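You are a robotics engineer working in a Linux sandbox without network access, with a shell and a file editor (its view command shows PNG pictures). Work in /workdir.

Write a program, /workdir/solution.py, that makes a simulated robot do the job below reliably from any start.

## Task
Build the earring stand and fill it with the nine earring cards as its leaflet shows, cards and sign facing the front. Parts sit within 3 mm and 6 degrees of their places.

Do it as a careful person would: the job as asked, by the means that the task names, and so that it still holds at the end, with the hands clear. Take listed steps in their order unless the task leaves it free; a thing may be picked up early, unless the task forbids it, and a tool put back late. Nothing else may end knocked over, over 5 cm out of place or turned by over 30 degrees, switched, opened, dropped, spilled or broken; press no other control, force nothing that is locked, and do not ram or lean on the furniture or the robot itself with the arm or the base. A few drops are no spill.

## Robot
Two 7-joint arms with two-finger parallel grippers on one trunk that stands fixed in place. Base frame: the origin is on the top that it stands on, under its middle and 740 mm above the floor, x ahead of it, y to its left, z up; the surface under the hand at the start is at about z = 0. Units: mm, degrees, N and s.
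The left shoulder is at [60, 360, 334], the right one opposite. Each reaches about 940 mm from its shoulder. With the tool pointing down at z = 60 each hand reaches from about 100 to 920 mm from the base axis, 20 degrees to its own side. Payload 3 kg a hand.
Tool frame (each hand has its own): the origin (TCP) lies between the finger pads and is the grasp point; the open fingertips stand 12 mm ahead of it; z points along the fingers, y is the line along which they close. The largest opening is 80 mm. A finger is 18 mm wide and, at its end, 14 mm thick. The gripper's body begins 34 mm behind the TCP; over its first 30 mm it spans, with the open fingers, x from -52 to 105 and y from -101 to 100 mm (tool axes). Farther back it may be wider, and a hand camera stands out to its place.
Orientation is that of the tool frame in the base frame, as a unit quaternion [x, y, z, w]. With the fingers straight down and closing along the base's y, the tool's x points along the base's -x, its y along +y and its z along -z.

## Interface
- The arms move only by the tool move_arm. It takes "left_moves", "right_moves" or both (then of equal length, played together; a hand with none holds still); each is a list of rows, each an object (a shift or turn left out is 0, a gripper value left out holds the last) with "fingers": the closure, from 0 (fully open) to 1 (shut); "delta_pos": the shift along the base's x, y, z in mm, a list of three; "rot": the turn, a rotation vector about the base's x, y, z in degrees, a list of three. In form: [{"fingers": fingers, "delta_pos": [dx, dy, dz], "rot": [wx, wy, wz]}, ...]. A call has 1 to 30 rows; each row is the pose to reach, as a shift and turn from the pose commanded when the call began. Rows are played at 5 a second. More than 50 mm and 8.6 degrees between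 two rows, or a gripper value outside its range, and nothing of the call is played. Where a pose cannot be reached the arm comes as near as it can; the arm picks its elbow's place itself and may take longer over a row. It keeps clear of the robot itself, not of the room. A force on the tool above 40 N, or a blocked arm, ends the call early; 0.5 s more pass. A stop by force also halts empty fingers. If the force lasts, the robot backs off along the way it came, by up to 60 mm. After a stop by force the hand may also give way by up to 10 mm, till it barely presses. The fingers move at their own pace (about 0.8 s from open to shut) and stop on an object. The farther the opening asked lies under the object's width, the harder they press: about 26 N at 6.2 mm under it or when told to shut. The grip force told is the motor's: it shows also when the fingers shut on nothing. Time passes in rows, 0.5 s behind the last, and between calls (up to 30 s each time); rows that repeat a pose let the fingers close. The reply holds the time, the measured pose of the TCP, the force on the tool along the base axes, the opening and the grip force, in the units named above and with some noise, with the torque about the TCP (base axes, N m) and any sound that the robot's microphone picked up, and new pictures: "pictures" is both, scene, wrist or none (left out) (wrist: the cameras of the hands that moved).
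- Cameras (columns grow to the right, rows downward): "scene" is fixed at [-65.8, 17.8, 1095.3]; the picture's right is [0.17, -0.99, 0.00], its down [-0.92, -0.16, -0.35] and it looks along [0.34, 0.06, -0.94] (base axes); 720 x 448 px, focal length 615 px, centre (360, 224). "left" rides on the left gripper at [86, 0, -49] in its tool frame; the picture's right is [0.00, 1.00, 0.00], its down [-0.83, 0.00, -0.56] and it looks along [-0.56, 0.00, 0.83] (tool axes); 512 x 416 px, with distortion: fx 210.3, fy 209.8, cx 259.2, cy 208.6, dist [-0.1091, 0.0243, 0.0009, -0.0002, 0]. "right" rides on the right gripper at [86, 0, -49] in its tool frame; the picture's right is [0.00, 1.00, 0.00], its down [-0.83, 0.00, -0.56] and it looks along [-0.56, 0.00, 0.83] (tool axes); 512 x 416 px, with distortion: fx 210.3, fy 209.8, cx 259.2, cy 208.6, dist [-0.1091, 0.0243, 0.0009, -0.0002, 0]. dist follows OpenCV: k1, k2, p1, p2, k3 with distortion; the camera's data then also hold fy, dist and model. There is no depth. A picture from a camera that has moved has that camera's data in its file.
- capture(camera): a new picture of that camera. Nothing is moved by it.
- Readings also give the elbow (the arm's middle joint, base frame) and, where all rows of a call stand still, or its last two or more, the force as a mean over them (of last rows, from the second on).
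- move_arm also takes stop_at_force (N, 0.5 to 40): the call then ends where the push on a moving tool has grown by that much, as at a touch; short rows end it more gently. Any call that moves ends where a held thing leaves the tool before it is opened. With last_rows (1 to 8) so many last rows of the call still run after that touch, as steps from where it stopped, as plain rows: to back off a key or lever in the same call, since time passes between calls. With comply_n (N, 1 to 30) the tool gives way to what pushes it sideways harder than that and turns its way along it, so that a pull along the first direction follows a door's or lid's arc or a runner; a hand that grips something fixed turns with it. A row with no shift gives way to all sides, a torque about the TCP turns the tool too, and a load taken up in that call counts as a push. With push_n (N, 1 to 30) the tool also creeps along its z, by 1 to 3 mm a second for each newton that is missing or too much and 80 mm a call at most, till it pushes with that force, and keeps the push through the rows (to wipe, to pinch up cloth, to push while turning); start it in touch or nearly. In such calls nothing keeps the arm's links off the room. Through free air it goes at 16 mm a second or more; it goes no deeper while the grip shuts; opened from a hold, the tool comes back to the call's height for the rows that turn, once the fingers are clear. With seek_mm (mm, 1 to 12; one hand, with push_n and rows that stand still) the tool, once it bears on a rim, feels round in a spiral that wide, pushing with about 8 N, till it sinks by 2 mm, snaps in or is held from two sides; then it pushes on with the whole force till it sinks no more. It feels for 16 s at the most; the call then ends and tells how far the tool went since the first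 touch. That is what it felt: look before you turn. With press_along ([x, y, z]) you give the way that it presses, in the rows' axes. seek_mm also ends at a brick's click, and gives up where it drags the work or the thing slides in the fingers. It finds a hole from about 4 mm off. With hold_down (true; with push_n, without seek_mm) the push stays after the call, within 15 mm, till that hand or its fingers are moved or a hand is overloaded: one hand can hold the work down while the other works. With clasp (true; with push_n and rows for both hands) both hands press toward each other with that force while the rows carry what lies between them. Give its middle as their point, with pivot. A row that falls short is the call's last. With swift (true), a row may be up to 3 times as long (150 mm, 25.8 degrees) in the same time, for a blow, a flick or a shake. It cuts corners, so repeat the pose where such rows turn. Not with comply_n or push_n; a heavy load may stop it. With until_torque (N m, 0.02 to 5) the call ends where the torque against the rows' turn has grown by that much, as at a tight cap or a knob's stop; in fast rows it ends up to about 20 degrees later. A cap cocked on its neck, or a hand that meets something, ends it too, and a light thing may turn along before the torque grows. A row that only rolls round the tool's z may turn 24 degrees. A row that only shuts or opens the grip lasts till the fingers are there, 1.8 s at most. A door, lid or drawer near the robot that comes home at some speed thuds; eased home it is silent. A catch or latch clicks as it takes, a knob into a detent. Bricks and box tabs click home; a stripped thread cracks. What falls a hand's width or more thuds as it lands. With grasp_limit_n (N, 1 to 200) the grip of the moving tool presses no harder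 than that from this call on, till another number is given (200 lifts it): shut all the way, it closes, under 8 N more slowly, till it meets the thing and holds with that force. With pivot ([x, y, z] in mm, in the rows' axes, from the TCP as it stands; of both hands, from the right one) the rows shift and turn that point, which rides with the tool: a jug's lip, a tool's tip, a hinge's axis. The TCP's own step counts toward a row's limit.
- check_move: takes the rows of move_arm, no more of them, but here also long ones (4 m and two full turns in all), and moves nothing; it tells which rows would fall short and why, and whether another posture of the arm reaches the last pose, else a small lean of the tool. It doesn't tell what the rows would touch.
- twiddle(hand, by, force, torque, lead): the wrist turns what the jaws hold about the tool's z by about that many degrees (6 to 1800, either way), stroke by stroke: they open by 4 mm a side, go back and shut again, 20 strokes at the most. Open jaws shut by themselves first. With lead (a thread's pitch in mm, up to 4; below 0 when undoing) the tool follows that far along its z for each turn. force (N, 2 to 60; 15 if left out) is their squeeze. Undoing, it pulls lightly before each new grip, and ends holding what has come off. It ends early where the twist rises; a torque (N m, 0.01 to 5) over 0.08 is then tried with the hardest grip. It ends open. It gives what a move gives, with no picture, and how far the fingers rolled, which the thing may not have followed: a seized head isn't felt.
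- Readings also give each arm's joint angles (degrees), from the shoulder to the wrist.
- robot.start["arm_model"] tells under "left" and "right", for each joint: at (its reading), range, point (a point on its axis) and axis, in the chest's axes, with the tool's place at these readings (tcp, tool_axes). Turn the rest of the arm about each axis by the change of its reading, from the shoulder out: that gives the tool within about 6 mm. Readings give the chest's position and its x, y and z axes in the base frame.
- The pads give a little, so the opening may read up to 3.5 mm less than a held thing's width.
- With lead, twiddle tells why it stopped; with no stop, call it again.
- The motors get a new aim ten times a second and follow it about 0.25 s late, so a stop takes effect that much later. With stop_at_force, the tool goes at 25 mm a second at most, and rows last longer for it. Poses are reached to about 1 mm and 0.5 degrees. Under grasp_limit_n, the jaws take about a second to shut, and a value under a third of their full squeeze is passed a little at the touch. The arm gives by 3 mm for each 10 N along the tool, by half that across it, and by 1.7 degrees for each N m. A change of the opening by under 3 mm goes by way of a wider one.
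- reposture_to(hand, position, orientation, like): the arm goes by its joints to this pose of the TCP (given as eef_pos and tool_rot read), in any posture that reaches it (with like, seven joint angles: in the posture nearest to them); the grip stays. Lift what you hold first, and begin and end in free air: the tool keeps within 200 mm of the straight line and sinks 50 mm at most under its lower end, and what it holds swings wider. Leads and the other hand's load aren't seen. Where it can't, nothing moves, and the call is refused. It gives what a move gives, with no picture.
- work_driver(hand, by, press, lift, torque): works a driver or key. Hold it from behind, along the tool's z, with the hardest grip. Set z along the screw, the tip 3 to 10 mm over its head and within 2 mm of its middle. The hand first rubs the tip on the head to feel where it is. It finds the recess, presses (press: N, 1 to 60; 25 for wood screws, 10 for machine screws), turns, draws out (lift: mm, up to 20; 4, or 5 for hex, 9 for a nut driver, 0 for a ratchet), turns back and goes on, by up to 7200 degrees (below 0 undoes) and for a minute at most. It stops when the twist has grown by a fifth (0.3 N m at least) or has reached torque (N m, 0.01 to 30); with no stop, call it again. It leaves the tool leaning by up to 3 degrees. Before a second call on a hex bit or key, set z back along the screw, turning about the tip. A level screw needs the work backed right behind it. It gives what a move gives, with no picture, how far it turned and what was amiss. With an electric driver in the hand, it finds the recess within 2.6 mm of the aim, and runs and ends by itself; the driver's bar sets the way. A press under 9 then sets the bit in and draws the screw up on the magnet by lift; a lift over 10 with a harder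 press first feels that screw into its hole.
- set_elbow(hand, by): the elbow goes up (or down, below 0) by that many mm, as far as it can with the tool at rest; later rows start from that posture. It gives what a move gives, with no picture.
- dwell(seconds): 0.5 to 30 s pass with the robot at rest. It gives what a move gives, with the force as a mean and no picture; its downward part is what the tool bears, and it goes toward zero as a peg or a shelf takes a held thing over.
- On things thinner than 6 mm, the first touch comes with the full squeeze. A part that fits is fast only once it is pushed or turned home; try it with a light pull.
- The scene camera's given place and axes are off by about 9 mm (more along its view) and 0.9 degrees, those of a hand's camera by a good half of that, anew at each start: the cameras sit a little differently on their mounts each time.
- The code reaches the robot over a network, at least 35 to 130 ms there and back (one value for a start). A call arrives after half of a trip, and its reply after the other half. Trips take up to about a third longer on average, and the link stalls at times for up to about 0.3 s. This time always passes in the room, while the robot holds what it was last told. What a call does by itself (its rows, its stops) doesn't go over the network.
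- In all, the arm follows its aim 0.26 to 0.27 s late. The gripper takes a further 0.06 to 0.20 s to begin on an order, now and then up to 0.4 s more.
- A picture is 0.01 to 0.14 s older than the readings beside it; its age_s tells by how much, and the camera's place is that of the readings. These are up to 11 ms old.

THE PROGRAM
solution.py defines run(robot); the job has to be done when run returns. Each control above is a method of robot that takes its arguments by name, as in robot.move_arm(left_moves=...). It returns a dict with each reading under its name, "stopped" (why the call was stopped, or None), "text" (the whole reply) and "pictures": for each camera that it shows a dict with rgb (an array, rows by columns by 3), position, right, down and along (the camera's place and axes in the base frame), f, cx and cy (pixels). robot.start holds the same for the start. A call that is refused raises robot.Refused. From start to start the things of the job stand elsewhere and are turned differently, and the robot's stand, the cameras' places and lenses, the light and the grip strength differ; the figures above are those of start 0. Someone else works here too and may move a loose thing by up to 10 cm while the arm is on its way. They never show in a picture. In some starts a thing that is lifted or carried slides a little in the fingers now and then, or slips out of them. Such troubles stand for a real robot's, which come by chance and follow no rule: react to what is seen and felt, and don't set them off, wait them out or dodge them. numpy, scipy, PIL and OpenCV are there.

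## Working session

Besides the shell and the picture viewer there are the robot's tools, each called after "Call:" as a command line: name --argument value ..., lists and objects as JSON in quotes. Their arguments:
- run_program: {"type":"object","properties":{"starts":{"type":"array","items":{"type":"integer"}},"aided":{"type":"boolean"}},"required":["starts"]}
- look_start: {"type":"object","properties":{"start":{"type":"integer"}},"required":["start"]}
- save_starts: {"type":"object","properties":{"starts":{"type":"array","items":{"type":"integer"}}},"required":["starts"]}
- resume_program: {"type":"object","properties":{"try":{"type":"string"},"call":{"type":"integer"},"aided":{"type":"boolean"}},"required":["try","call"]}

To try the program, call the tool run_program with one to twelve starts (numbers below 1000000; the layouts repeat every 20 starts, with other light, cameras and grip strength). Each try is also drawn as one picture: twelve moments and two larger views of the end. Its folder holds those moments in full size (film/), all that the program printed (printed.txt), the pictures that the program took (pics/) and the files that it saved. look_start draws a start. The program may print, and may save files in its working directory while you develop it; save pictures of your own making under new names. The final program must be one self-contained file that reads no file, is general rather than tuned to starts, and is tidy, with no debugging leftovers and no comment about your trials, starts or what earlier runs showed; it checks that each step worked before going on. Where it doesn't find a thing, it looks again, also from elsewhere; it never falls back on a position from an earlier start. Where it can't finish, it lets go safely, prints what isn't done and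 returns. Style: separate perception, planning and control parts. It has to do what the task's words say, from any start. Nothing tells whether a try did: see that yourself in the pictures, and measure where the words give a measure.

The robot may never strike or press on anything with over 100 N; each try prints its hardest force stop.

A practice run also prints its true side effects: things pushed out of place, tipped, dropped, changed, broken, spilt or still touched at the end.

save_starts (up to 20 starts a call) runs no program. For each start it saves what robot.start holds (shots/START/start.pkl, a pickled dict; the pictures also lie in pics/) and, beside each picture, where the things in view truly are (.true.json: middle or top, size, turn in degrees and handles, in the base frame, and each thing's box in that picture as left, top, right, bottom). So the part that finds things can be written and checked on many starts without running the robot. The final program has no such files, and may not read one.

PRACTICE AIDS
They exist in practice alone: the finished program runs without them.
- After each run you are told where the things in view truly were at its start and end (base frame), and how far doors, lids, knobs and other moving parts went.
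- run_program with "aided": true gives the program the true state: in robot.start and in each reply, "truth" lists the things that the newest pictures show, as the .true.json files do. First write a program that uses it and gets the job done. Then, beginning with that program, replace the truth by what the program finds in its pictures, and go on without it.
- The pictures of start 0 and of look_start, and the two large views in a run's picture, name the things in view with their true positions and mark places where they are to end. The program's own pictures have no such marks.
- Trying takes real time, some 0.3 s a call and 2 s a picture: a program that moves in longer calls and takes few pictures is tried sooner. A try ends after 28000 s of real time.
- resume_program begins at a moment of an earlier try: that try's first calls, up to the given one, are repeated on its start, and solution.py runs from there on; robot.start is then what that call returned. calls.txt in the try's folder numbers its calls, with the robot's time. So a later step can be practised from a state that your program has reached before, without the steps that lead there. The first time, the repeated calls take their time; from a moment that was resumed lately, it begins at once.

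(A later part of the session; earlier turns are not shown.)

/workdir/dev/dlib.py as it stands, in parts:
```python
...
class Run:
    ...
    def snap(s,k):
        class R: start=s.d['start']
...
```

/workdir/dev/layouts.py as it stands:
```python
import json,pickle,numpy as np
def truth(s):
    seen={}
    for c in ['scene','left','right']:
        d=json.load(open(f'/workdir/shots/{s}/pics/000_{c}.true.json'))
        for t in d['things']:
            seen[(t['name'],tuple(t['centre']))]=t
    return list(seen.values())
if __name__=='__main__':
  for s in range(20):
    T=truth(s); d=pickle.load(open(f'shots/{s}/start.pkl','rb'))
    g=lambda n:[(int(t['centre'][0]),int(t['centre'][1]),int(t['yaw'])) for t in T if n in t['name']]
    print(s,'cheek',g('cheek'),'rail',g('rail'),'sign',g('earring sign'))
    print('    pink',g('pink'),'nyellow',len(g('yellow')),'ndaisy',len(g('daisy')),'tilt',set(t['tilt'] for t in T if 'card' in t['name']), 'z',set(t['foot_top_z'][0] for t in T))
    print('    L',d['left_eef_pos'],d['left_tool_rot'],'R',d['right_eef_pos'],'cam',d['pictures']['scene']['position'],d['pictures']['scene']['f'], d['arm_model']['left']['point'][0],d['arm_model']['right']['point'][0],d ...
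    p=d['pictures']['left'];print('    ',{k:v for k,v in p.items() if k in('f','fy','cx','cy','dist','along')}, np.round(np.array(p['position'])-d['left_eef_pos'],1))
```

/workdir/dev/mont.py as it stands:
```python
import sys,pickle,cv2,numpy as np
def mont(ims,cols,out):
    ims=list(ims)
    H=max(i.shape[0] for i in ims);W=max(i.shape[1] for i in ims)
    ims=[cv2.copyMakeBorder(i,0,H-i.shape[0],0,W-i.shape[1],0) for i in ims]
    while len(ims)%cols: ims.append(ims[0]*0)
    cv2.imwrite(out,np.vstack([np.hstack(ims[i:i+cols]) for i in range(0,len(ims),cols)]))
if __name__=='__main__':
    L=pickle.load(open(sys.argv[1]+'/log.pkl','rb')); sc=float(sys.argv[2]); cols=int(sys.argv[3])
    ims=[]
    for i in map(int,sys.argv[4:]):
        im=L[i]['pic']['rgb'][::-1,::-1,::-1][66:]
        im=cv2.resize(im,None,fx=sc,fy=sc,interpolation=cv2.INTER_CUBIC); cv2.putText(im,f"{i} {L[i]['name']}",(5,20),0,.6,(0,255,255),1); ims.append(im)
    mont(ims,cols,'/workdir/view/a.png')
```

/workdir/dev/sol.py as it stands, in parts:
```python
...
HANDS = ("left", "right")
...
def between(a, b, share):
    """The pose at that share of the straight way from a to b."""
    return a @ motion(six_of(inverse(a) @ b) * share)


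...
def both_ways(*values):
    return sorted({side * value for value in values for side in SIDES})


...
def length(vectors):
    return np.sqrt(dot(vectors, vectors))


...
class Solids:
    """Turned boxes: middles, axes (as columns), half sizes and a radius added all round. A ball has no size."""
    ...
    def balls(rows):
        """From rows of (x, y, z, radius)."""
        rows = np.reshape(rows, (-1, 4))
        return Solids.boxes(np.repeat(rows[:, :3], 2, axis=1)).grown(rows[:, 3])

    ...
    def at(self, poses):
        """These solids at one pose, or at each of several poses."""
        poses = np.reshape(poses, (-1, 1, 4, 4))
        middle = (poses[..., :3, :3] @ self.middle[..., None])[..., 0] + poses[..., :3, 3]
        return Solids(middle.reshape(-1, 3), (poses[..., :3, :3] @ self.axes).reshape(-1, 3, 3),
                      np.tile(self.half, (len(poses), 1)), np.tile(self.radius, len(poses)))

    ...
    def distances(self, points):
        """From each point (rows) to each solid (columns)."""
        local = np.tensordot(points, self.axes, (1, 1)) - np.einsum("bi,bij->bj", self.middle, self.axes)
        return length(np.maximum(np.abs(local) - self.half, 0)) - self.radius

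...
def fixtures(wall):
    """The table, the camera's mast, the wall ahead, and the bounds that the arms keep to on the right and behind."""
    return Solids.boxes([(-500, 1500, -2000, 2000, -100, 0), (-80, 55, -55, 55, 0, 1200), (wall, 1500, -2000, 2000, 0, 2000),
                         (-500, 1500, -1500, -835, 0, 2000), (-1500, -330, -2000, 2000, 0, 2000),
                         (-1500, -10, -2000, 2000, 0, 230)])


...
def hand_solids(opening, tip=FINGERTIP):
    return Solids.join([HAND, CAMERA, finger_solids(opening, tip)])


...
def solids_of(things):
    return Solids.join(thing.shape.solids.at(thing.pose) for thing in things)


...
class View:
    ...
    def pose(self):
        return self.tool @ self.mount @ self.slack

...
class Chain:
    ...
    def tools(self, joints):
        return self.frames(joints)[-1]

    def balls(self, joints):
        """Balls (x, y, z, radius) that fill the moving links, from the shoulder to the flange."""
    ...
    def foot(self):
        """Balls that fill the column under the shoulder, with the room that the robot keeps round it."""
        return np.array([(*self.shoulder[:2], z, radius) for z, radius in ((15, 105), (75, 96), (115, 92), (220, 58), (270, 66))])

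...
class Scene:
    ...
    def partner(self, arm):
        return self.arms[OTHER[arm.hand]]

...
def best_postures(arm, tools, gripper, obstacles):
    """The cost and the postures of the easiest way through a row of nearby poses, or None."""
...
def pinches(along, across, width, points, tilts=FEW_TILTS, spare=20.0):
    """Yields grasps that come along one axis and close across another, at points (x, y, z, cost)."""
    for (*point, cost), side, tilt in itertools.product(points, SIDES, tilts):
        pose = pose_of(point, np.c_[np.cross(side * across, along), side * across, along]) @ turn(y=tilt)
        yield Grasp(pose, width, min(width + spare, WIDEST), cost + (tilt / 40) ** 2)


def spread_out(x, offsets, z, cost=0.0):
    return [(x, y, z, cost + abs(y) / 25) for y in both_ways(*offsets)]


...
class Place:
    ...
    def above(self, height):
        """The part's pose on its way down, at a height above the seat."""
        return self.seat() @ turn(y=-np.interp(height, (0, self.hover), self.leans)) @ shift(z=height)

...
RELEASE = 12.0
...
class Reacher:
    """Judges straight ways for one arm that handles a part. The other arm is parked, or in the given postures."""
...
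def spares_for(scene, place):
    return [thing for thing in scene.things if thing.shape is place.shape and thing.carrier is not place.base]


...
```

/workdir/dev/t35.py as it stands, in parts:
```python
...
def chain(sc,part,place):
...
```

```bash
cd /workdir && cat dev/src/40_control.py; grep -n "HAND\b\|CAMERA\b\|FINGER" dev/src/10_shapes.py | head -30
```

```text
# ======================================================================================================
# Control
# ======================================================================================================

TOUCHED, LOST, SHORT, LEANT = "as much as was asked", "left the tool", "out of reach", "leant on something"


def rows_to(start, goal, pace):
    """The rows of a straight move by `pace` mm a row, and two more in which the tool settles."""
    step = np.r_[goal[:3, 3] - start[:3, 3], six_of(goal @ inverse(start))[3:]]
    count = int(np.clip(np.ceil(max(length(step[:3]) / pace, length(step[3:]) / 3)), 1, 28))
    return [{"delta_pos": (step[:3] * share).tolist(), "rot": (step[3:] * share).tolist()}
            for share in np.minimum(np.arange(1, count + 3) / count, 1)]


def has_leant(arm, reply):
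    return any(arm.hand in line and LEANT in line for line in reply["text"].splitlines())


class Driver:
    """Moves the arms, takes pictures and keeps the scene in step with the readings."""

    def __init__(self, robot):
        self.robot = robot
        start = robot.start
        arms = {hand: Arm(hand, Chain(start["arm_model"][hand], start["chest position"])) for hand in HANDS}
        self.scene = Scene(arms)
        self.read(start)
        for arm in arms.values():
            arm.aim = arm.tool

    def read(self, reply, warned=False):
        """Takes the readings over, and notices a load that is gone. A card is hardly thicker than the opening's noise,
        so unless the robot has warned of a loss, the fingers must be all but shut for that."""
        for hand, arm in self.scene.arms.items():
            arm.tool = pose_of(reply[hand + "_eef_pos"], Rotation.from_quat(reply[hand + "_tool_rot"]).as_matrix())
            arm.joints = np.array(reply[hand + "_joint angles"], float)
            arm.opening = reply[hand + "_width"]
            arm.force = np.array(reply.get(hand + "_mean force", reply[hand + "_wrist_force"]))
        if arm := self.scene.loaded_arm():
            part = arm.load
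            part.pose = arm.tool @ arm.grip
            if arm.opening < (0.45 if warned else 0.15) * part.shape.size.min():
                arm.load, part.pose = None, shift(z=-part.corners[:, 2].min()) @ part.pose
                raise Trouble(f"the {part.name} slipped out of the fingers")

    def hindrance(self, reply, arm, goal):
        """Reads the reply to a move. Returns what stopped the move or cut it short, or None."""
        hindrance = reply["stopped"] or (SHORT if SHORT in reply["text"] else None)
        try:
            self.read(reply)
        finally:
            arm.aim = arm.tool if hindrance else goal
        if hindrance and LOST in hindrance:
            self.read(self.robot.dwell(seconds=1.0), warned=True)
        return hindrance

    def play(self, arm, rows, goal, **options):
        return self.hindrance(self.robot.move_arm(**{arm.hand + "_moves": rows}, **options), arm, goal)

    def turn_joints(self, arm, joints):
        tool = arm.chain.tools(joints)[0]
        reply = self.robot.reposture_to(hand=arm.hand, position=tool[:3, 3].tolist(), like=joints.tolist(),
                                        orientation=Rotation.from_matrix(tool[:3, :3]).as_quat().tolist())
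        if hindrance := self.hindrance(reply, arm, tool):
            return hindrance
        return LEANT if has_leant(arm, reply) and has_leant(arm, self.robot.dwell(seconds=0.5)) else None

    def rest(self):
        self.read(self.robot.dwell(seconds=0.5))

    def look(self, arm):
        return self.view_in(self.robot.capture(camera=arm.hand), arm)

    def view_in(self, reply, arm):
        picture = reply["pictures"][arm.hand]
        axes = Rotation.from_matrix(np.transpose([picture[key] for key in ("right", "down", "along")])).as_matrix()
        tool = pose_of(arm.tool[:3, 3], axes @ GIVEN_MOUNT[:3, :3].T)
        own = Solids.join([HAND, finger_solids(arm.opening)]).at(tool)
        cover = Solids.join([own, Solids.balls(arm.chain.foot()), self.scene.partner(arm).solids()])
        return View(picture, tool, arm.mount, cover, table_colour_in(self.robot.start["pictures"][arm.hand]))

    def reposture(self, arm, joints, halvings=3):
        """Turns the joints evenly to a posture, in smaller steps if that is refused. Tells whether the arm got there.
        An arm that meets something goes back."""
        start = arm.joints
        try:
            hindrance = self.turn_joints(arm, joints)
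        except self.robot.Refused:
            return halvings > 0 and all(self.reposture(arm, step, halvings - 1) for step in ((start + joints) / 2, joints))
        if hindrance and LOST not in hindrance:
            arm.knocks.append(arm.joints)
            with contextlib.suppress(self.robot.Refused):
                self.turn_joints(arm, start)
            raise Knock(f"the {arm.hand} arm was stopped on its way")
        return not hindrance and arm.chain.are_alike(arm.joints, joints)

    def travel(self, arm, goal):
        """Takes the arm to a posture through free air. Tells whether it got there."""
        barred = []
        while len(barred) < 4:
            route = Router(self.scene, arm, goal, barred).route()
            if route is None:
                break
            legs = itertools.pairwise([arm.joints, *route])
            missed = next((leg for leg in legs if not self.reposture(arm, leg[1])), None)
            if missed is None:
                return True
            barred.append(missed)
        return False

    def go(self, arm, goal):
        if not self.travel(arm, goal):
            raise Trouble(f"the {arm.hand} arm finds no way")

    def glide(self, arm, goal, pace=6.0, guard=None):
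        """Moves the tool straight to a pose, by `pace` mm a row.
        With a guard, tells whether a push of so many N, or the end of the arm's reach, stopped it."""
        start = arm.aim
        hindrance = self.play(arm, rows_to(start, goal, pace), goal, **({"stop_at_force": guard} if guard else {}))
        if guard and hindrance and (TOUCHED in hindrance or hindrance == SHORT):
            way = unit((goal - start)[:3, 3])
            on_line = pose_of(start[:3, 3] + way * dot(way, (arm.tool - start)[:3, 3]), arm.tool[:3, :3])
            arm.aim = on_line if apart(on_line, arm.tool)[0] < 2 else arm.tool
            return True
        if hindrance and LOST in hindrance:
            return self.glide(arm, goal, pace, guard)
        if hindrance or max(apart(arm.tool, goal)) > 6:
            raise Knock(f"the {arm.hand} hand did not get through")
        return False

    def wipe(self, arm, slide, force):
        """Moves the tool along while it keeps pressing down; slowly at first, so that it can follow a slope."""
        for stretch, pace in ((20 * unit(slide), 0.7), (slide - 20 * unit(slide), 3)):
            goal = shift(*stretch) @ arm.aim
            hindrance = self.play(arm, rows_to(arm.aim, goal, pace), goal, push_n=force, press_along=[0, 0, -1])
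            arm.aim = arm.tool
            if hindrance:
                raise Knock(f"the {arm.hand} hand did not get through")

    def feel_slope(self, arm):
        """Presses the load lightly onto what it has met. Returns the way in which that pushes it aside:
        zero if it stands on a flat, None if it has come free."""
        start = arm.aim
        for down in (1.2, 2.4):
            self.glide(arm, shift(z=-down) @ start, 0.6)
            self.rest()
            if arm.force[2] > 2:
                break
        push = arm.force * (1, 1, 0)
        if arm.force[2] < 0.8:
            return None
        self.glide(arm, shift(z=0.5) @ start)
        return unit(push) * (length(push) > 0.5)

    def feel_seat(self, arm):
        """Tells whether the load stands on something, or does so a little lower down."""
        return arm.force[2] > 1.5 or self.glide(arm, shift(z=-2.5) @ arm.aim, 0.5, guard=2) or arm.force[2] > 1.5

    def set_fingers(self, arm, opening):
        for _ in range(2):
            if abs(opening - arm.opening) < 1 or not self.play(arm, [{"fingers": 1 - opening / WIDEST}] * 2, arm.aim):
                return

    def grip(self, arm, part, grasp):
        """Shuts the fingers on the part, which they bring to their middle, and checks its width."""
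        off = six_of(inverse(gripping_pose(part, grasp)) @ arm.tool) * (1, 0, 1, 0, 1, 0)
        self.set_fingers(arm, 0)
        if not max(grasp.width - 3.5, 0.4 * grasp.width) < arm.opening < grasp.width + 2.5:
            self.set_fingers(arm, grasp.opening)
            raise Trouble(f"the fingers missed the {part.name}")
        self.scene.partner(arm).load = part.carrier = None
        arm.load, arm.grasp, arm.grip = part, grasp, inverse(grasp.pose @ motion(off))

    def release(self, arm, part, retreat):
        """Opens the fingers, well clear of the part if there is room for that on the way to the retreat."""
        obstacles = self.scene.obstacles(arm, [part])
        way = [between(arm.tool, retreat, share) for share in np.linspace(0, 1, 7)]
        openings = np.minimum(arm.grasp.width + np.array([40, 26, RELEASE]), WIDEST).tolist()
        roomy = (opening for opening in openings if hand_room(finger_solids(opening), way, obstacles).min() > 5)
        arm.load = None
        self.set_fingers(arm, next(roomy, openings[-1]))

    def park(self, arm):
        return arm.chain.are_alike(arm.joints, PARKED) or self.travel(arm, PARKED)

    def make_way_for(self, arm):
        """Parks the other arm. This one steps aside for it if need be."""
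        partner = self.scene.partner(arm)
        if not (self.park(partner) or self.park(arm) and self.park(partner)):
            raise Trouble(f"the {partner.hand} arm finds no way aside")

    def aim_camera(self, arm, sights, subjects=(), partner_postures=None):
        """Takes the hand's camera to where it comes near one of the wishes. Tells whether it got there."""
        options = heapq.merge(*(viewpoints(self.scene, arm, sight, subjects, partner_postures) for sight in sights), key=cost_of)
        return any(self.travel(arm, joints) for _, joints in itertools.islice(options, 5))

    def clear_look(self, arm):
        """A picture from where the hand is, once it is at rest, with empty fingers wide open if there is room."""
        roomy = hand_room(finger_solids(WIDEST), [arm.tool], self.scene.obstacles(arm))[0] > 8
        if roomy and not arm.load and arm.opening < WIDEST - 2:
            self.set_fingers(arm, WIDEST)
        else:
            self.rest()
        return self.look(arm)
136:HAND = Solids.boxes([(-20, 20, -95, 95, -45, -35), (-24, 24, -102, 102, -82, -45), (-33, 33, -102, 102, -125, -82),
138:CAMERA = Solids.boxes([(72, 111, -22, 22, -84, -46), (25, 80, -12, 12, -101, -68)])
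139:FINGERTIP, FINGER_FLANK = 12.0, 9.0
150:def finger_solids(opening, tip=FINGERTIP):
156:def hand_solids(opening, tip=FINGERTIP):
157:    return Solids.join([HAND, CAMERA, finger_solids(opening, tip)])
```

```bash
cd /workdir && cat > dev/t39.py <<'E'
# calls at which the robot said that the arm would meet its body: which links are nearest
from dlib import *
for n in sys.argv[1:]:
    r=Run(n)
    for c in r.d['calls']:
        if not c.get('short'): continue
        sc,_,pl=r.snap(c['snap']); hand='right' if 'right_moves' in c['kw'] else 'left'; a=sc.arms[hand]; p=sc.partner(a)
        J,K=np.array(c['after'][hand]),np.array(c['after'][p.hand])
        A=a.chain.balls(J)[0]; B=np.r_[p.chain.foot(),p.chain.balls(K)[0]]
        g=length(A[:,None,:3]-B[:,:3])-A[:,None,3]-B[:,3]; i,j=np.unravel_index(g.argmin(),g.shape)
        h=hand_solids(2).at(a.chain.tools(J)).distances(B[:,:3])-B[:,3:]; k,l=np.unravel_index(h.argmin(),h.shape)
        f=sc.fixtures.distances(A[:,:3])-A[:,3:]; m,o=np.unravel_index(f.argmin(),f.shape)
        print(n,c['n'],pl.name,c['short'],J.round(),K.round(),'links %.0f (%d,%d)'%(g.min(),i,j),'hand %.0f (ball %d, solid %d)'%(h.min(),k,l),'fix %.0f (%d,%d)'%(f.min(),m,o),a.chain.tools(J)[0][:3,3].round())
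E
dev/py dev/t39.py 45_102 42_92 37_72; grep -n "fixtures" dev/src/*.py | head; grep -n "def fixtures_of" -A16 dev/src/*.py
```

```text
45_102 779 right card on the bottom rail ["arm would meet the robot's body"] [ 51.  46.  25.  94. -39.  25.   7.] [  7.  10. -75. 163.  51.  83. -75.] links 57 (20,8) hand 15 (ball 2, solid 1) fix 46 (3,5) [266. 358. 122.]
45_102 846 right card on the bottom rail ["arm would meet the robot's body"] [ 51.  46.  26.  94. -40.  26.   9.] [  7.  10. -75. 163.  50.  83. -75.] links 57 (20,8) hand 15 (ball 2, solid 1) fix 46 (3,5) [266. 357. 124.]
45_102 851 right card on the bottom rail ["arm would meet the robot's body"] [ 50.  46.  26.  94. -40.  26.   9.] [  7.  10. -75. 163.  50.  83. -75.] links 60 (20,8) hand 16 (ball 2, solid 1) fix 46 (3,5) [267. 357. 121.]
42_92 1339 right card on the bottom rail ["arm would meet the robot's body"] [ 49.  46.  28.  95. -42.  25.  10.] [  1.   6. -78. 160.  40.  84. -74.] links 55 (20,8) hand 14 (ball 2, solid 1) fix 47 (3,5) [263. 358. 126.]
42_92 1344 right card on the bottom rail ["arm would meet the robot's body"] [ 49.  46.  28.  95. -42.  25.  10.] [  1.   6. -78. 160.  40.  84. -74.] links 55 (20,8) hand 15 (ball 2, solid 1) fix 47 (3,5) [263. 357. 126.]
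42_92 1349 right card on the bottom rail ["arm would meet the robot's body"] [ 49.  46.  27.  95. -42.  26.  10.] [  1.   6. -78. 160.  40.  84. -74.] links 55 (20,8) hand 14 (ball 2, solid 1) fix 47 (3,5) [264. 357. 125.]
37_72 1274 right card on the bottom rail ["arm would meet the robot's body"] [ 52.  46.  24.  95. -38.  24.   7.] [  2.  12. -69. 162.  53.  83. -78.] links 53 (20,8) hand 14 (ball 2, solid 1) fix 54 (12,1) [265. 358. 122.]
dev/src/10_shapes.py:143:def fixtures(wall):
dev/src/30_kinematics.py:146:    fixtures: Solids = None
dev/src/30_kinematics.py:164:        return Solids.join([self.fixtures, solids_of(things), *partner])
dev/src/34_transfers.py:113:    others = Solids.join([scene.fixtures, solids_of(thing for thing in scene.things if thing is not part)])
dev/src/50_survey.py:116:            poses = itertools.chain([part.pose, *guesses], likely_poses(part, chart, others, self.scene.fixtures))
dev/src/50_survey.py:149:        scene.fixtures = Solids.join([fixtures(Chart(first).far_edge() - 15), UNSEEN])
dev/src/50_survey.py:160:        scene.fixtures = Solids.join([fixtures(chart.far_edge() - 5), chart.clutter(known)])
```

```bash
cd /workdir && cat > dev/t37.py <<'E'
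from dlib import *
def why(sc,part,place,hand,G):
    a=sc.arms[hand]; R=Reacher(sc,a,part); foot=Solids.balls(sc.partner(a).chain.foot())
    cards=solids_of(t for t in sc.things if 'card' in t.name and t is not part)
    for g in G:
        if abs(g.pose[2,1])>=.1: continue
        way=[place.above(place.hover)@g.pose,place.above(0)@g.pose]
        h=hand_solids(g.width+RELEASE)
        gaps=h.at([*way,between(*way,.5)]).gaps(R.obstacles,15).min(1).reshape(3,-1).min(0)
        body,f=gaps[:-6].min(),gaps[-6:].min()
        if body>0 and f>0 and (b:=best_postures(a,way,h,R.obstacles)):
            print(hand,g.pose[:3,3],'tilt %.0f'%np.degrees(np.arctan2(g.pose[1,2],-g.pose[2,2])),g.pose[:3,0].round(1),'body %.1f f %.1f foot %.1f cards %.1f'%(body,f,h.at(way).gaps(foot,40).min(),h.at(way).gaps(cards,40).min()),round(b[0],1),b[1][-1].round())
if __name__=='__main__':
  G=list(pinches(-Z,X,1.5,spread_out(0,(0,13,19),67)+spread_out(0,(0,13,19),71),both_ways(0,8,12,16,21,27,35,45,60)))
  for k in (41,47,53):
    sc,places,place=Run('45_102').snap(k); print(place.name)
    for hand in HANDS: why(sc,spares_for(sc,place)[0],place,hand,G)
E
dev/py dev/t37.py | cut -c1-200 | awk '/card on/{n=0} {n++; if(n<60)print}'
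```

```text
right card on the bottom rail
right [  0. -19.  67.] tilt 0 [0. 1. 0.] body 3.0 f 15.0 foot 15.2 cards -0.0 4.0 [  33.   78.   74.   74.  -80.   81. -165.]
right [  0. -19.  67.] tilt 8 [0.  1.  0.1] body 3.0 f 15.0 foot 15.5 cards 0.0 2.0 [  35.   62.   56.   83.  -64.   58. -165.]
right [  0. -19.  67.] tilt 12 [0.  1.  0.2] body 3.1 f 15.0 foot 15.7 cards 0.1 1.4 [  39.   54.   44.   88.  -54.   45. -167.]
right [  0. -19.  67.] tilt 16 [0.  1.  0.3] body 3.1 f 15.0 foot 15.9 cards 0.1 1.2 [  50.   46.   28.   93.  -39.   32. -173.]
right [  0. -19.  67.] tilt 21 [0.  0.9 0.4] body 3.1 f 15.0 foot 16.3 cards 0.1 1.0 [  53.   44.   22.   96.  -35.   23. -175.]
right [  0. -19.  67.] tilt 27 [0.  0.9 0.5] body 3.1 f 15.0 foot 16.7 cards 0.1 1.5 [  63.   42.   11.  101.  -19.   10. -185.]
right [  0. -19.  67.] tilt 27 [ 0.  -0.9 -0.5] body 3.1 f 15.0 foot 16.7 cards 0.1 1.2 [ 60.  42.  13. 101. -25.  11.  -1.]
right [  0. -19.  67.] tilt 21 [ 0.  -0.9 -0.4] body 3.1 f 15.0 foot 16.3 cards 0.1 0.7 [ 53.  44.  22.  96. -35.  23.   5.]
right [  0. -19.  67.] tilt 16 [ 0.  -1.  -0.3] body 3.1 f 15.0 foot 15.9 cards 0.1 0.9 [ 44.  49.  35.  92. -47.  35.  11.]
right [  0. -19.  67.] tilt 12 [ 0.  -1.  -0.2] body 3.1 f 15.0 foot 15.7 cards 0.1 1.2 [ 39.  54.  44.  88. -54.  45.  13.]
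right [  0. -19.  67.] tilt 8 [ 0.  -1.  -0.1] body 3.0 f 15.0 foot 15.5 cards 0.0 1.9 [ 31.  68.  64.  83. -73.  63.  17.]
right [  0. -19.  67.] tilt 0 [ 0. -1.  0.] body 3.0 f 15.0 foot 15.2 cards -0.0 3.8 [ 33.  78.  74.  74. -80.  81.  15.]
right [  0. -13.  67.] tilt 0 [0. 1. 0.] body 3.0 f 15.0 foot 15.2 cards -0.0 4.7 [  37.   71.   64.   72.  -70.   75. -167.]
right [  0. -13.  67.] tilt 8 [0.  1.  0.1] body 3.0 f 15.0 foot 15.3 cards 0.0 2.2 [  35.   64.   57.   82.  -66.   59. -165.]
right [  0. -13.  67.] tilt 12 [0.  1.  0.2] body 3.0 f 15.0 foot 15.4 cards 0.0 1.6 [  40.   56.   45.   86.  -55.   47. -167.]
right [  0. -13.  67.] tilt 16 [0.  1.  0.3] body 3.0 f 15.0 foot 15.5 cards 0.0 1.3 [  41.   52.   40.   90.  -53.   38. -167.]
right [  0. -13.  67.] tilt 21 [0.  0.9 0.4] body 3.0 f 15.0 foot 15.7 cards 0.0 1.0 [  54.   45.   22.   95.  -35.   23. -175.]
right [  0. -13.  67.] tilt 27 [0.  0.9 0.5] body 3.1 f 15.0 foot 16.0 cards 0.1 1.3 [  60.   43.   13.   99.  -25.   12. -181.]
right [  0. -13.  67.] tilt 27 [ 0.  -0.9 -0.5] body 3.1 f 15.0 foot 16.0 cards 0.1 1.6 [ 52.  45.  22.  98. -40.  15.   9.]
right [  0. -13.  67.] tilt 21 [ 0.  -0.9 -0.4] body 3.0 f 15.0 foot 15.7 cards 0.0 0.7 [ 54.  45.  22.  95. -35.  23.   5.]
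right [  0. -13.  67.] tilt 16 [ 0.  -1.  -0.3] body 3.0 f 15.0 foot 15.5 cards 0.0 1.0 [ 44.  50.  36.  90. -48.  36.  11.]
right [  0. -13.  67.] tilt 12 [ 0.  -1.  -0.2] body 3.0 f 15.0 foot 15.4 cards 0.0 1.4 [ 40.  56.  45.  86. -55.  47.  13.]
right [  0. -13.  67.] tilt 8 [ 0.  -1.  -0.1] body 3.0 f 15.0 foot 15.3 cards 0.0 2.1 [ 31.  71.  67.  81. -76.  66.  17.]
right [ 0.  0. 67.] tilt 8 [0.  1.  0.1] body 3.0 f 15.0 foot 14.9 cards -0.0 3.0 [  35.   69.   63.   77.  -72.   64. -165.]
right [ 0.  0. 67.] tilt 12 [0.  1.  0.2] body 3.0 f 15.0 foot 14.8 cards 0.0 2.0 [  36.   63.   54.   81.  -65.   53. -165.]
right [ 0.  0. 67.] tilt 16 [0.  1.  0.3] body 3.0 f 15.0 foot 14.7 cards -0.0 1.5 [  41.   55.   42.   86.  -55.   41. -167.]
right [ 0.  0. 67.] tilt 21 [0.  0.9 0.4] body 3.0 f 15.0 foot 14.6 cards -0.0 1.1 [  52.   48.   26.   91.  -39.   26. -173.]
right [ 0.  0. 67.] tilt 27 [0.  0.9 0.5] body 2.4 f 15.0 foot 14.6 cards -0.6 1.4 [  59.   45.   15.   96.  -28.   14. -179.]
right [ 0.  0. 67.] tilt 35 [0.  0.8 0.6] body 1.4 f 15.0 foot 14.6 cards -1.6 1.8 [  62.   45.   11.  100.  -20.    1. -185.]
right [ 0.  0. 67.] tilt 35 [ 0.  -0.8 -0.6] body 1.4 f 15.0 foot 14.6 cards -1.6 1.4 [ 63.  45.  10. 100. -17.   1.  -7.]
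right [ 0.  0. 67.] tilt 27 [ 0.  -0.9 -0.5] body 2.4 f 15.0 foot 14.6 cards -0.6 2.5 [ 48.  49.  28.  93. -48.  19.  13.]
right [ 0.  0. 67.] tilt 21 [ 0.  -0.9 -0.4] body 3.0 f 15.0 foot 14.6 cards -0.0 0.9 [ 47.  50.  32.  90. -47.  29.  11.]
right [ 0.  0. 67.] tilt 16 [ 0.  -1.  -0.3] body 3.0 f 15.0 foot 14.7 cards -0.0 1.3 [ 44.  53.  38.  86. -50.  39.  11.]
right [ 0.  0. 67.] tilt 12 [ 0.  -1.  -0.2] body 3.0 f 15.0 foot 14.8 cards 0.0 1.8 [ 36.  63.  54.  81. -65.  53.  15.]
right [ 0.  0. 67.] tilt 8 [ 0.  -1.  -0.1] body 3.0 f 15.0 foot 14.9 cards -0.0 3.6 [ 42.  60.  47.  78. -55.  55.  11.]
right [ 0. 13. 67.] tilt 8 [0.  1.  0.1] body 3.0 f 15.0 foot 14.5 cards -0.0 4.1 [  34.   80.   75.   72.  -84.   73. -165.]
right [ 0. 13. 67.] tilt 12 [0.  1.  0.2] body 3.0 f 15.0 foot 14.2 cards -0.0 2.7 [  36.   68.   59.   77.  -70.   58. -165.]
right [ 0. 13. 67.] tilt 16 [0.  1.  0.3] body 2.5 f 15.0 foot 14.0 cards -0.5 1.8 [  38.   62.   51.   81.  -64.   47. -165.]
right [ 0. 13. 67.] tilt 21 [0.  0.9 0.4] body 0.9 f 15.0 foot 13.7 cards -2.1 1.3 [  44.   55.   38.   86.  -53.   33. -167.]
right [ 0. 13. 67.] tilt 21 [ 0.  -0.9 -0.4] body 0.9 f 15.0 foot 13.7 cards -2.1 1.0 [ 47.  53.  34.  86. -48.  31.  11.]
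right [ 0. 13. 67.] tilt 16 [ 0.  -1.  -0.3] body 2.5 f 15.0 foot 14.0 cards -0.5 1.8 [ 34.  67.  59.  80. -72.  52.  17.]
right [ 0. 13. 67.] tilt 12 [ 0.  -1.  -0.2] body 3.0 f 15.0 foot 14.2 cards -0.0 2.5 [ 36.  68.  59.  77. -70.  58.  15.]
right [ 0. 13. 67.] tilt 8 [ 0.  -1.  -0.1] body 3.0 f 15.0 foot 14.5 cards -0.0 3.9 [ 34.  80.  75.  72. -84.  73.  15.]
right [ 0. 19. 67.] tilt 8 [0.  1.  0.1] body 3.0 f 15.0 foot 14.3 cards -0.0 4.7 [  38.   72.   63.   70.  -72.   66. -167.]
right [ 0. 19. 67.] tilt 12 [0.  1.  0.2] body 3.0 f 15.0 foot 14.0 cards -0.0 3.1 [  36.   71.   63.   75.  -74.   61. -165.]
right [ 0. 19. 67.] tilt 16 [0.  1.  0.3] body 1.6 f 15.0 foot 13.7 cards -1.4 2.1 [  38.   64.   53.   79.  -66.   49. -165.]
right [ 0. 19. 67.] tilt 16 [ 0.  -1.  -0.3] body 1.6 f 15.0 foot 13.7 cards -1.4 2.0 [ 34.  71.  63.  78. -76.  55.  17.]
right [ 0. 19. 67.] tilt 12 [ 0.  -1.  -0.2] body 3.0 f 15.0 foot 14.0 cards -0.0 2.9 [ 36.  71.  63.  75. -74.  61.  15.]
right [ 0. 19. 67.] tilt 8 [ 0.  -1.  -0.1] body 3.0 f 15.0 foot 14.3 cards -0.0 4.5 [ 38.  72.  63.  70. -72.  66.  13.]
right [  0. -19.  71.] tilt 0 [0. 1. 0.] body 3.0 f 15.0 foot 16.2 cards 0.0 4.0 [  33.   77.   75.   74.  -80.   81. -165.]
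right [  0. -19.  71.] tilt 8 [0.  1.  0.1] body 3.1 f 15.0 foot 16.5 cards 0.1 2.0 [  34.   62.   56.   84.  -64.   58. -165.]
right [  0. -19.  71.] tilt 12 [0.  1.  0.2] body 3.1 f 15.0 foot 16.8 cards 0.1 1.5 [  39.   54.   45.   88.  -54.   46. -167.]
right [  0. -19.  71.] tilt 16 [0.  1.  0.3] body 3.1 f 15.0 foot 17.0 cards 0.1 1.3 [  49.   46.   28.   93.  -39.   33. -173.]
right [  0. -19.  71.] tilt 21 [0.  0.9 0.4] body 3.1 f 15.0 foot 17.3 cards 0.1 1.0 [  53.   44.   22.   97.  -35.   23. -175.]
right [  0. -19.  71.] tilt 27 [0.  0.9 0.5] body 3.1 f 15.0 foot 17.8 cards 0.1 1.3 [  58.   42.   15.  101.  -28.   12. -179.]
right [  0. -19.  71.] tilt 27 [ 0.  -0.9 -0.5] body 3.1 f 15.0 foot 17.8 cards 0.1 1.0 [ 57.  42.  16. 100. -31.  12.   3.]
right [  0. -19.  71.] tilt 21 [ 0.  -0.9 -0.4] body 3.1 f 15.0 foot 17.3 cards 0.1 0.6 [ 53.  44.  22.  97. -35.  23.   5.]
right [  0. -19.  71.] tilt 16 [ 0.  -1.  -0.3] body 3.1 f 15.0 foot 17.0 cards 0.1 0.9 [ 44.  49.  36.  92. -47.  36.  11.]
left card on the bottom rail
left [  0. -13.  67.] tilt -21 [ 0.   0.9 -0.4] body 0.7 f 15.0 foot 40.0 cards -2.3 6.2 [  78.   63. -101.  173.   81.   87. -187.]
left [  0. -13.  67.] tilt -21 [ 0.  -0.9  0.4] body 0.7 f 15.0 foot 40.0 cards -2.3 5.9 [  78.   63. -101.  173.   81.   87.   -7.]
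left [ 0.  0. 67.] tilt -60 [ 0.   0.5 -0.9] body 0.2 f 15.0 foot 40.0 cards -0.6 0.9 [ -13.   10.  -42.  154.   38.   79. -181.]
left [ 0.  0. 67.] tilt -45 [ 0.   0.7 -0.7] body 0.6 f 15.0 foot 40.0 cards -2.4 0.7 [ -51.   -4.   -0.  163.   35.   62. -173.]
left [ 0.  0. 67.] tilt -35 [ 0.   0.8 -0.6] body 0.9 f 15.0 foot 40.0 cards -2.1 1.8 [ -79.  -13.   34.  168.   43.   56. -175.]
left [ 0.  0. 67.] tilt -27 [ 0.   0.9 -0.5] body 1.9 f 15.0 foot 40.0 cards -1.1 3.5 [ -95.  -27.   59.  171.   58.   59. -181.]
left [ 0.  0. 67.] tilt -21 [ 0.   0.9 -0.4] body 3.1 f 15.0 foot 40.0 cards 0.1 5.1 [  71.   81.  -95.  171.   87.  104. -191.]
left [ 0.  0. 67.] tilt -21 [ 0.  -0.9  0.4] body 3.1 f 15.0 foot 40.0 cards 0.1 4.8 [ 71.  81. -95. 171.  87. 104. -11.]
left [ 0.  0. 67.] tilt -27 [ 0.  -0.9  0.5] body 1.9 f 15.0 foot 40.0 cards -1.1 3.2 [ 64.  78. -95. 167.  83. 107. -15.]
left [ 0.  0. 67.] tilt -35 [ 0.  -0.8  0.6] body 0.9 f 15.0 foot 40.0 cards -2.1 1.6 [-79. -13.  34. 168.  43.  56.   5.]
left [ 0.  0. 67.] tilt -45 [ 0.  -0.7  0.7] body 0.6 f 15.0 foot 40.0 cards -2.4 0.5 [-51.  -4.  -0. 163.  35.  62.   7.]
left [ 0.  0. 67.] tilt -60 [ 0.  -0.5  0.9] body 0.2 f 15.0 foot 40.0 cards -0.6 0.7 [-13.  10. -42. 154.  38.  79.  -1.]
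left [ 0. 13. 67.] tilt -60 [ 0.   0.5 -0.9] body 0.2 f 15.0 foot 40.0 cards 8.3 0.7 [ -33.    9.  -23.  152.   35.   78. -179.]
left [ 0. 13. 67.] tilt -45 [ 0.   0.7 -0.7] body 5.8 f 15.0 foot 40.0 cards 2.8 0.7 [ -46.   -3.   -7.  161.   34.   62. -173.]
left [ 0. 13. 67.] tilt -35 [ 0.   0.8 -0.6] body 3.2 f 15.0 foot 40.0 cards 0.2 1.2 [ -55.  -10.    7.  167.   36.   53. -171.]
left [ 0. 13. 67.] tilt -27 [ 0.   0.9 -0.5] body 3.2 f 15.0 foot 40.0 cards 0.2 2.7 [ -92.  -22.   52.  170.   52.   55. -179.]
left [ 0. 13. 67.] tilt -21 [ 0.   0.9 -0.4] body 3.2 f 15.0 foot 40.0 cards 0.2 4.2 [ -98.  -34.   64.  171.   64.   59. -183.]
left [ 0. 13. 67.] tilt -16 [ 0.   1.  -0.3] body 3.2 f 15.0 foot 40.0 cards 0.2 5.6 [  74.   69.  -98.  172.   84.   88. -189.]
left [ 0. 13. 67.] tilt -16 [ 0.  -1.   0.3] body 3.2 f 15.0 foot 40.0 cards 0.2 5.3 [ 74.  69. -98. 172.  84.  88.  -9.]
left [ 0. 13. 67.] tilt -21 [ 0.  -0.9  0.4] body 3.2 f 15.0 foot 40.0 cards 0.2 3.8 [ 67.  77. -95. 169.  85. 101. -13.]
left [ 0. 13. 67.] tilt -27 [ 0.  -0.9  0.5] body 3.2 f 15.0 foot 40.0 cards 0.2 2.5 [-92. -22.  52. 170.  52.  55.   1.]
left [ 0. 13. 67.] tilt -35 [ 0.  -0.8  0.6] body 3.2 f 15.0 foot 40.0 cards 0.2 1.0 [-55. -10.   7. 167.  36.  53.   9.]
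left [ 0. 13. 67.] tilt -45 [ 0.  -0.7  0.7] body 5.8 f 15.0 foot 40.0 cards 2.8 0.5 [-46.  -3.  -7. 161.  34.  62.   7.]
left [ 0. 13. 67.] tilt -60 [ 0.  -0.5  0.9] body 0.2 f 15.0 foot 40.0 cards 8.3 0.5 [-33.   9. -23. 152.  35.  78.   1.]
left [ 0. 19. 67.] tilt -60 [ 0.   0.5 -0.9] body 5.2 f 15.0 foot 40.0 cards 14.3 0.7 [ -35.   10.  -22.  151.   35.   78. -179.]
left [ 0. 19. 67.] tilt -45 [ 0.   0.7 -0.7] body 10.2 f 15.0 foot 40.0 cards 7.2 0.7 [ -41.   -2.  -13.  161.   33.   62. -173.]
left [ 0. 19. 67.] tilt -35 [ 0.   0.8 -0.6] body 3.3 f 15.0 foot 40.0 cards 0.3 1.0 [ -55.   -9.    5.  166.   35.   53. -171.]
left [ 0. 19. 67.] tilt -27 [ 0.   0.9 -0.5] body 3.2 f 15.0 foot 40.0 cards 0.2 2.4 [ -87.  -18.   45.  169.   48.   52. -177.]
left [ 0. 19. 67.] tilt -21 [ 0.   0.9 -0.4] body 3.2 f 15.0 foot 40.0 cards 0.2 3.8 [ -94.  -28.   59.  171.   59.   54. -181.]
left [ 0. 19. 67.] tilt -16 [ 0.   1.  -0.3] body 3.2 f 15.0 foot 40.0 cards 0.2 5.2 [  74.   61. -100.  171.   80.   79. -189.]
left [ 0. 19. 67.] tilt -16 [ 0.  -1.   0.3] body 3.2 f 15.0 foot 40.0 cards 0.2 4.9 [  74.   61. -100.  171.   80.   79.   -9.]
left [ 0. 19. 67.] tilt -21 [ 0.  -0.9  0.4] body 3.2 f 15.0 foot 40.0 cards 0.2 3.4 [ 67.  68. -97. 168.  81.  92. -13.]
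left [ 0. 19. 67.] tilt -27 [ 0.  -0.9  0.5] body 3.2 f 15.0 foot 40.0 cards 0.2 2.2 [-87. -18.  45. 169.  48.  52.   3.]
left [ 0. 19. 67.] tilt -35 [ 0.  -0.8  0.6] body 3.3 f 15.0 foot 40.0 cards 0.3 0.8 [-55.  -9.   5. 166.  35.  53.   9.]
left [ 0. 19. 67.] tilt -45 [ 0.  -0.7  0.7] body 10.2 f 15.0 foot 40.0 cards 7.2 0.5 [-41.  -2. -13. 161.  33.  62.   7.]
left [ 0. 19. 67.] tilt -60 [ 0.  -0.5  0.9] body 5.2 f 15.0 foot 40.0 cards 14.3 0.5 [-35.  10. -22. 151.  35.  78.   1.]
left [  0. -13.  71.] tilt -27 [ 0.   0.9 -0.5] body 1.3 f 15.0 foot 40.0 cards -1.7 4.3 [  70.   65. -100.  170.   78.   95. -191.]
left [  0. -13.  71.] tilt -21 [ 0.   0.9 -0.4] body 3.1 f 15.0 foot 40.0 cards 0.1 6.2 [  78.   66. -101.  173.   81.   89. -187.]
left [  0. -13.  71.] tilt -21 [ 0.  -0.9  0.4] body 3.1 f 15.0 foot 40.0 cards 0.1 5.9 [  78.   66. -101.  173.   81.   89.   -7.]
left [  0. -13.  71.] tilt -27 [ 0.  -0.9  0.5] body 1.3 f 15.0 foot 40.0 cards -1.7 4.0 [ 68.  80. -96. 169.  84. 109. -13.]
left [ 0.  0. 71.] tilt -60 [ 0.   0.5 -0.9] body 4.2 f 15.0 foot 40.0 cards 1.4 1.9 [  20.   25.  -73.  152.   48.   91. -191.]
left [ 0.  0. 71.] tilt -45 [ 0.   0.7 -0.7] body 3.2 f 15.0 foot 40.0 cards 0.2 0.7 [ -30.   -6.  -22.  164.   33.   61. -171.]
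left [ 0.  0. 71.] tilt -35 [ 0.   0.8 -0.6] body 3.2 f 15.0 foot 40.0 cards 0.2 1.8 [ -70.  -13.   24.  169.   41.   56. -173.]
left [ 0.  0. 71.] tilt -27 [ 0.   0.9 -0.5] body 3.2 f 15.0 foot 40.0 cards 0.2 3.5 [ -95.  -29.   58.  171.   58.   61. -181.]
left [ 0.  0. 71.] tilt -21 [ 0.   0.9 -0.4] body 3.2 f 15.0 foot 40.0 cards 0.2 5.1 [  74.   64. -101.  171.   79.   87. -189.]
left [ 0.  0. 71.] tilt -21 [ 0.  -0.9  0.4] body 3.2 f 15.0 foot 40.0 cards 0.2 4.8 [  74.   64. -101.  171.   79.   87.   -9.]
left [ 0.  0. 71.] tilt -27 [ 0.  -0.9  0.5] body 3.2 f 15.0 foot 40.0 cards 0.2 3.2 [ 64.  79. -95. 167.  82. 108. -15.]
left [ 0.  0. 71.] tilt -35 [ 0.  -0.8  0.6] body 3.2 f 15.0 foot 40.0 cards 0.2 1.6 [-80. -14.  35. 168.  43.  58.   5.]
left [ 0.  0. 71.] tilt -45 [ 0.  -0.7  0.7] body 3.2 f 15.0 foot 40.0 cards 0.2 0.5 [-30.  -6. -22. 164.  33.  61.   9.]
left [ 0.  0. 71.] tilt -60 [ 0.  -0.5  0.9] body 4.2 f 15.0 foot 40.0 cards 1.4 1.6 [ 20.  25. -73. 152.  48.  91. -11.]
left [ 0. 13. 71.] tilt -60 [ 0.   0.5 -0.9] body 4.2 f 15.0 foot 40.0 cards 8.3 0.9 [ -14.   11.  -42.  152.   37.   80. -181.]
left [ 0. 13. 71.] tilt -45 [ 0.   0.7 -0.7] body 5.8 f 15.0 foot 40.0 cards 2.8 0.7 [ -56.   -4.    3.  162.   34.   63. -173.]
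left [ 0. 13. 71.] tilt -35 [ 0.   0.8 -0.6] body 3.3 f 15.0 foot 40.0 cards 0.3 1.2 [ -58.  -11.   10.  167.   36.   54. -171.]
left [ 0. 13. 71.] tilt -27 [ 0.   0.9 -0.5] body 3.3 f 15.0 foot 40.0 cards 0.3 2.7 [ -92.  -23.   52.  170.   52.   57. -179.]
left [ 0. 13. 71.] tilt -21 [ 0.   0.9 -0.4] body 3.2 f 15.0 foot 40.0 cards 0.2 4.2 [ -94.  -32.   59.  172.   61.   57. -181.]
left [ 0. 13. 71.] tilt -16 [ 0.   1.  -0.3] body 3.2 f 15.0 foot 40.0 cards 0.2 5.6 [  74.   72.  -98.  172.   84.   90. -189.]
left [ 0. 13. 71.] tilt -16 [ 0.  -1.   0.3] body 3.2 f 15.0 foot 40.0 cards 0.2 5.3 [ 74.  72. -98. 172.  84.  90.  -9.]
left [ 0. 13. 71.] tilt -21 [ 0.  -0.9  0.4] body 3.2 f 15.0 foot 40.0 cards 0.2 3.9 [ 67.  79. -96. 169.  84. 102. -13.]
middle card on the bottom rail
right [  0. -19.  67.] tilt 12 [0.  1.  0.2] body 3.3 f 8.8 foot 14.3 cards 0.3 5.4 [  39.   78.   69.   67.  -80.   66. -167.]
right [  0. -19.  67.] tilt 16 [0.  1.  0.3] body 1.7 f 8.6 foot 13.5 cards -1.3 3.6 [  36.   77.   68.   71.  -81.   60. -165.]
right [  0. -19.  67.] tilt 16 [ 0.  -1.  -0.3] body 1.7 f 8.6 foot 13.5 cards -1.3 3.7 [ 44.  64.  47.  72. -59.  48.  11.]
right [  0. -13.  67.] tilt 16 [0.  1.  0.3] body 1.7 f 14.3 foot 14.4 cards -1.3 4.1 [  40.   72.   59.   69.  -71.   55. -167.]
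right [  0. -13.  67.] tilt 16 [ 0.  -1.  -0.3] body 1.7 f 14.3 foot 14.4 cards -1.3 4.1 [ 44.  66.  50.  70. -61.  50.  11.]
right [ 0.  0. 67.] tilt 21 [0.  0.9 0.4] body 1.2 f 15.0 foot 16.3 cards -1.8 3.1 [  42.   70.   53.   70.  -68.   47. -167.]
right [ 0. 13. 67.] tilt 21 [0.  0.9 0.4] body 0.9 f 11.1 foot 20.6 cards -2.1 4.2 [  40.   80.   68.   64.  -82.   56. -167.]
right [ 0. 13. 67.] tilt 21 [ 0.  -0.9 -0.4] body 0.9 f 11.1 foot 20.6 cards -2.1 5.8 [ 38.  90.  82.  64. -98.  64.  13.]
right [  0. -19.  71.] tilt 12 [0.  1.  0.2] body 3.4 f 9.6 foot 15.1 cards 0.4 5.5 [  39.   78.   69.   67.  -80.   66. -167.]
right [  0. -19.  71.] tilt 16 [0.  1.  0.3] body 3.3 f 9.7 foot 14.2 cards 0.3 3.7 [  36.   76.   68.   71.  -81.   60. -165.]
right [  0. -19.  71.] tilt 21 [0.  0.9 0.4] body 2.5 f 9.7 foot 13.2 cards -0.5 2.2 [  40.   65.   52.   76.  -67.   44. -165.]
right [  0. -19.  71.] tilt 21 [ 0.  -0.9 -0.4] body 2.5 f 9.7 foot 13.2 cards -0.5 1.7 [ 40.  65.  52.  76. -67.  44.  15.]
right [  0. -19.  71.] tilt 16 [ 0.  -1.  -0.3] body 3.3 f 9.7 foot 14.2 cards 0.3 3.9 [ 44.  64.  48.  73. -59.  49.  11.]
right [  0. -13.  71.] tilt 16 [0.  1.  0.3] body 3.3 f 15.0 foot 15.2 cards 0.3 4.3 [  40.   71.   59.   70.  -71.   55. -167.]
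right [  0. -13.  71.] tilt 21 [0.  0.9 0.4] body 2.5 f 15.0 foot 14.0 cards -0.5 2.4 [  39.   68.   55.   74.  -70.   46. -165.]
right [  0. -13.  71.] tilt 21 [ 0.  -0.9 -0.4] body 2.5 f 15.0 foot 14.0 cards -0.5 1.9 [ 39.  68.  55.  74. -70.  46.  15.]
right [  0. -13.  71.] tilt 16 [ 0.  -1.  -0.3] body 3.3 f 15.0 foot 15.2 cards 0.3 9.2 [  34.   97.   95.   70. -109.   78.   13.]
right [ 0.  0. 71.] tilt 21 [0.  0.9 0.4] body 2.6 f 15.0 foot 16.9 cards -0.4 3.3 [  37.   78.   67.   69.  -82.   55. -165.]
right [ 0.  0. 71.] tilt 21 [ 0.  -0.9 -0.4] body 2.6 f 15.0 foot 16.9 cards -0.4 2.8 [ 42.  69.  53.  70. -68.  47.  13.]
right [ 0. 13. 71.] tilt 21 [0.  0.9 0.4] body 3.3 f 11.2 foot 21.2 cards 0.3 4.4 [  40.   79.   67.   64.  -82.   56. -167.]
right [ 0. 13. 71.] tilt 27 [0.  0.9 0.5] body 1.5 f 11.0 foot 19.3 cards -1.5 2.6 [  48.   64.   40.   71.  -56.   33. -169.]
right [ 0. 13. 71.] tilt 27 [ 0.  -0.9 -0.5] body 1.5 f 11.0 foot 19.3 cards -1.5 2.3 [ 45.  67.  46.  70. -63.  36.  13.]
right [ 0. 13. 71.] tilt 21 [ 0.  -0.9 -0.4] body 3.3 f 11.2 foot 21.2 cards 0.3 6.0 [ 38.  90.  83.  64. -98.  65.  13.]
right [ 0. 19. 71.] tilt 21 [0.  0.9 0.4] body 3.1 f 7.3 foot 23.6 cards 0.1 5.0 [  44.   75.   59.   62.  -72.   52. -169.]
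right [ 0. 19. 71.] tilt 27 [0.  0.9 0.5] body 0.5 f 7.2 foot 21.4 cards -2.5 2.6 [  48.   67.   43.   68.  -59.   35. -169.]
right [ 0. 19. 71.] tilt 27 [ 0.  -0.9 -0.5] body 0.5 f 7.2 foot 21.4 cards -2.5 2.4 [ 44.  70.  50.  68. -67.  39.  13.]
```

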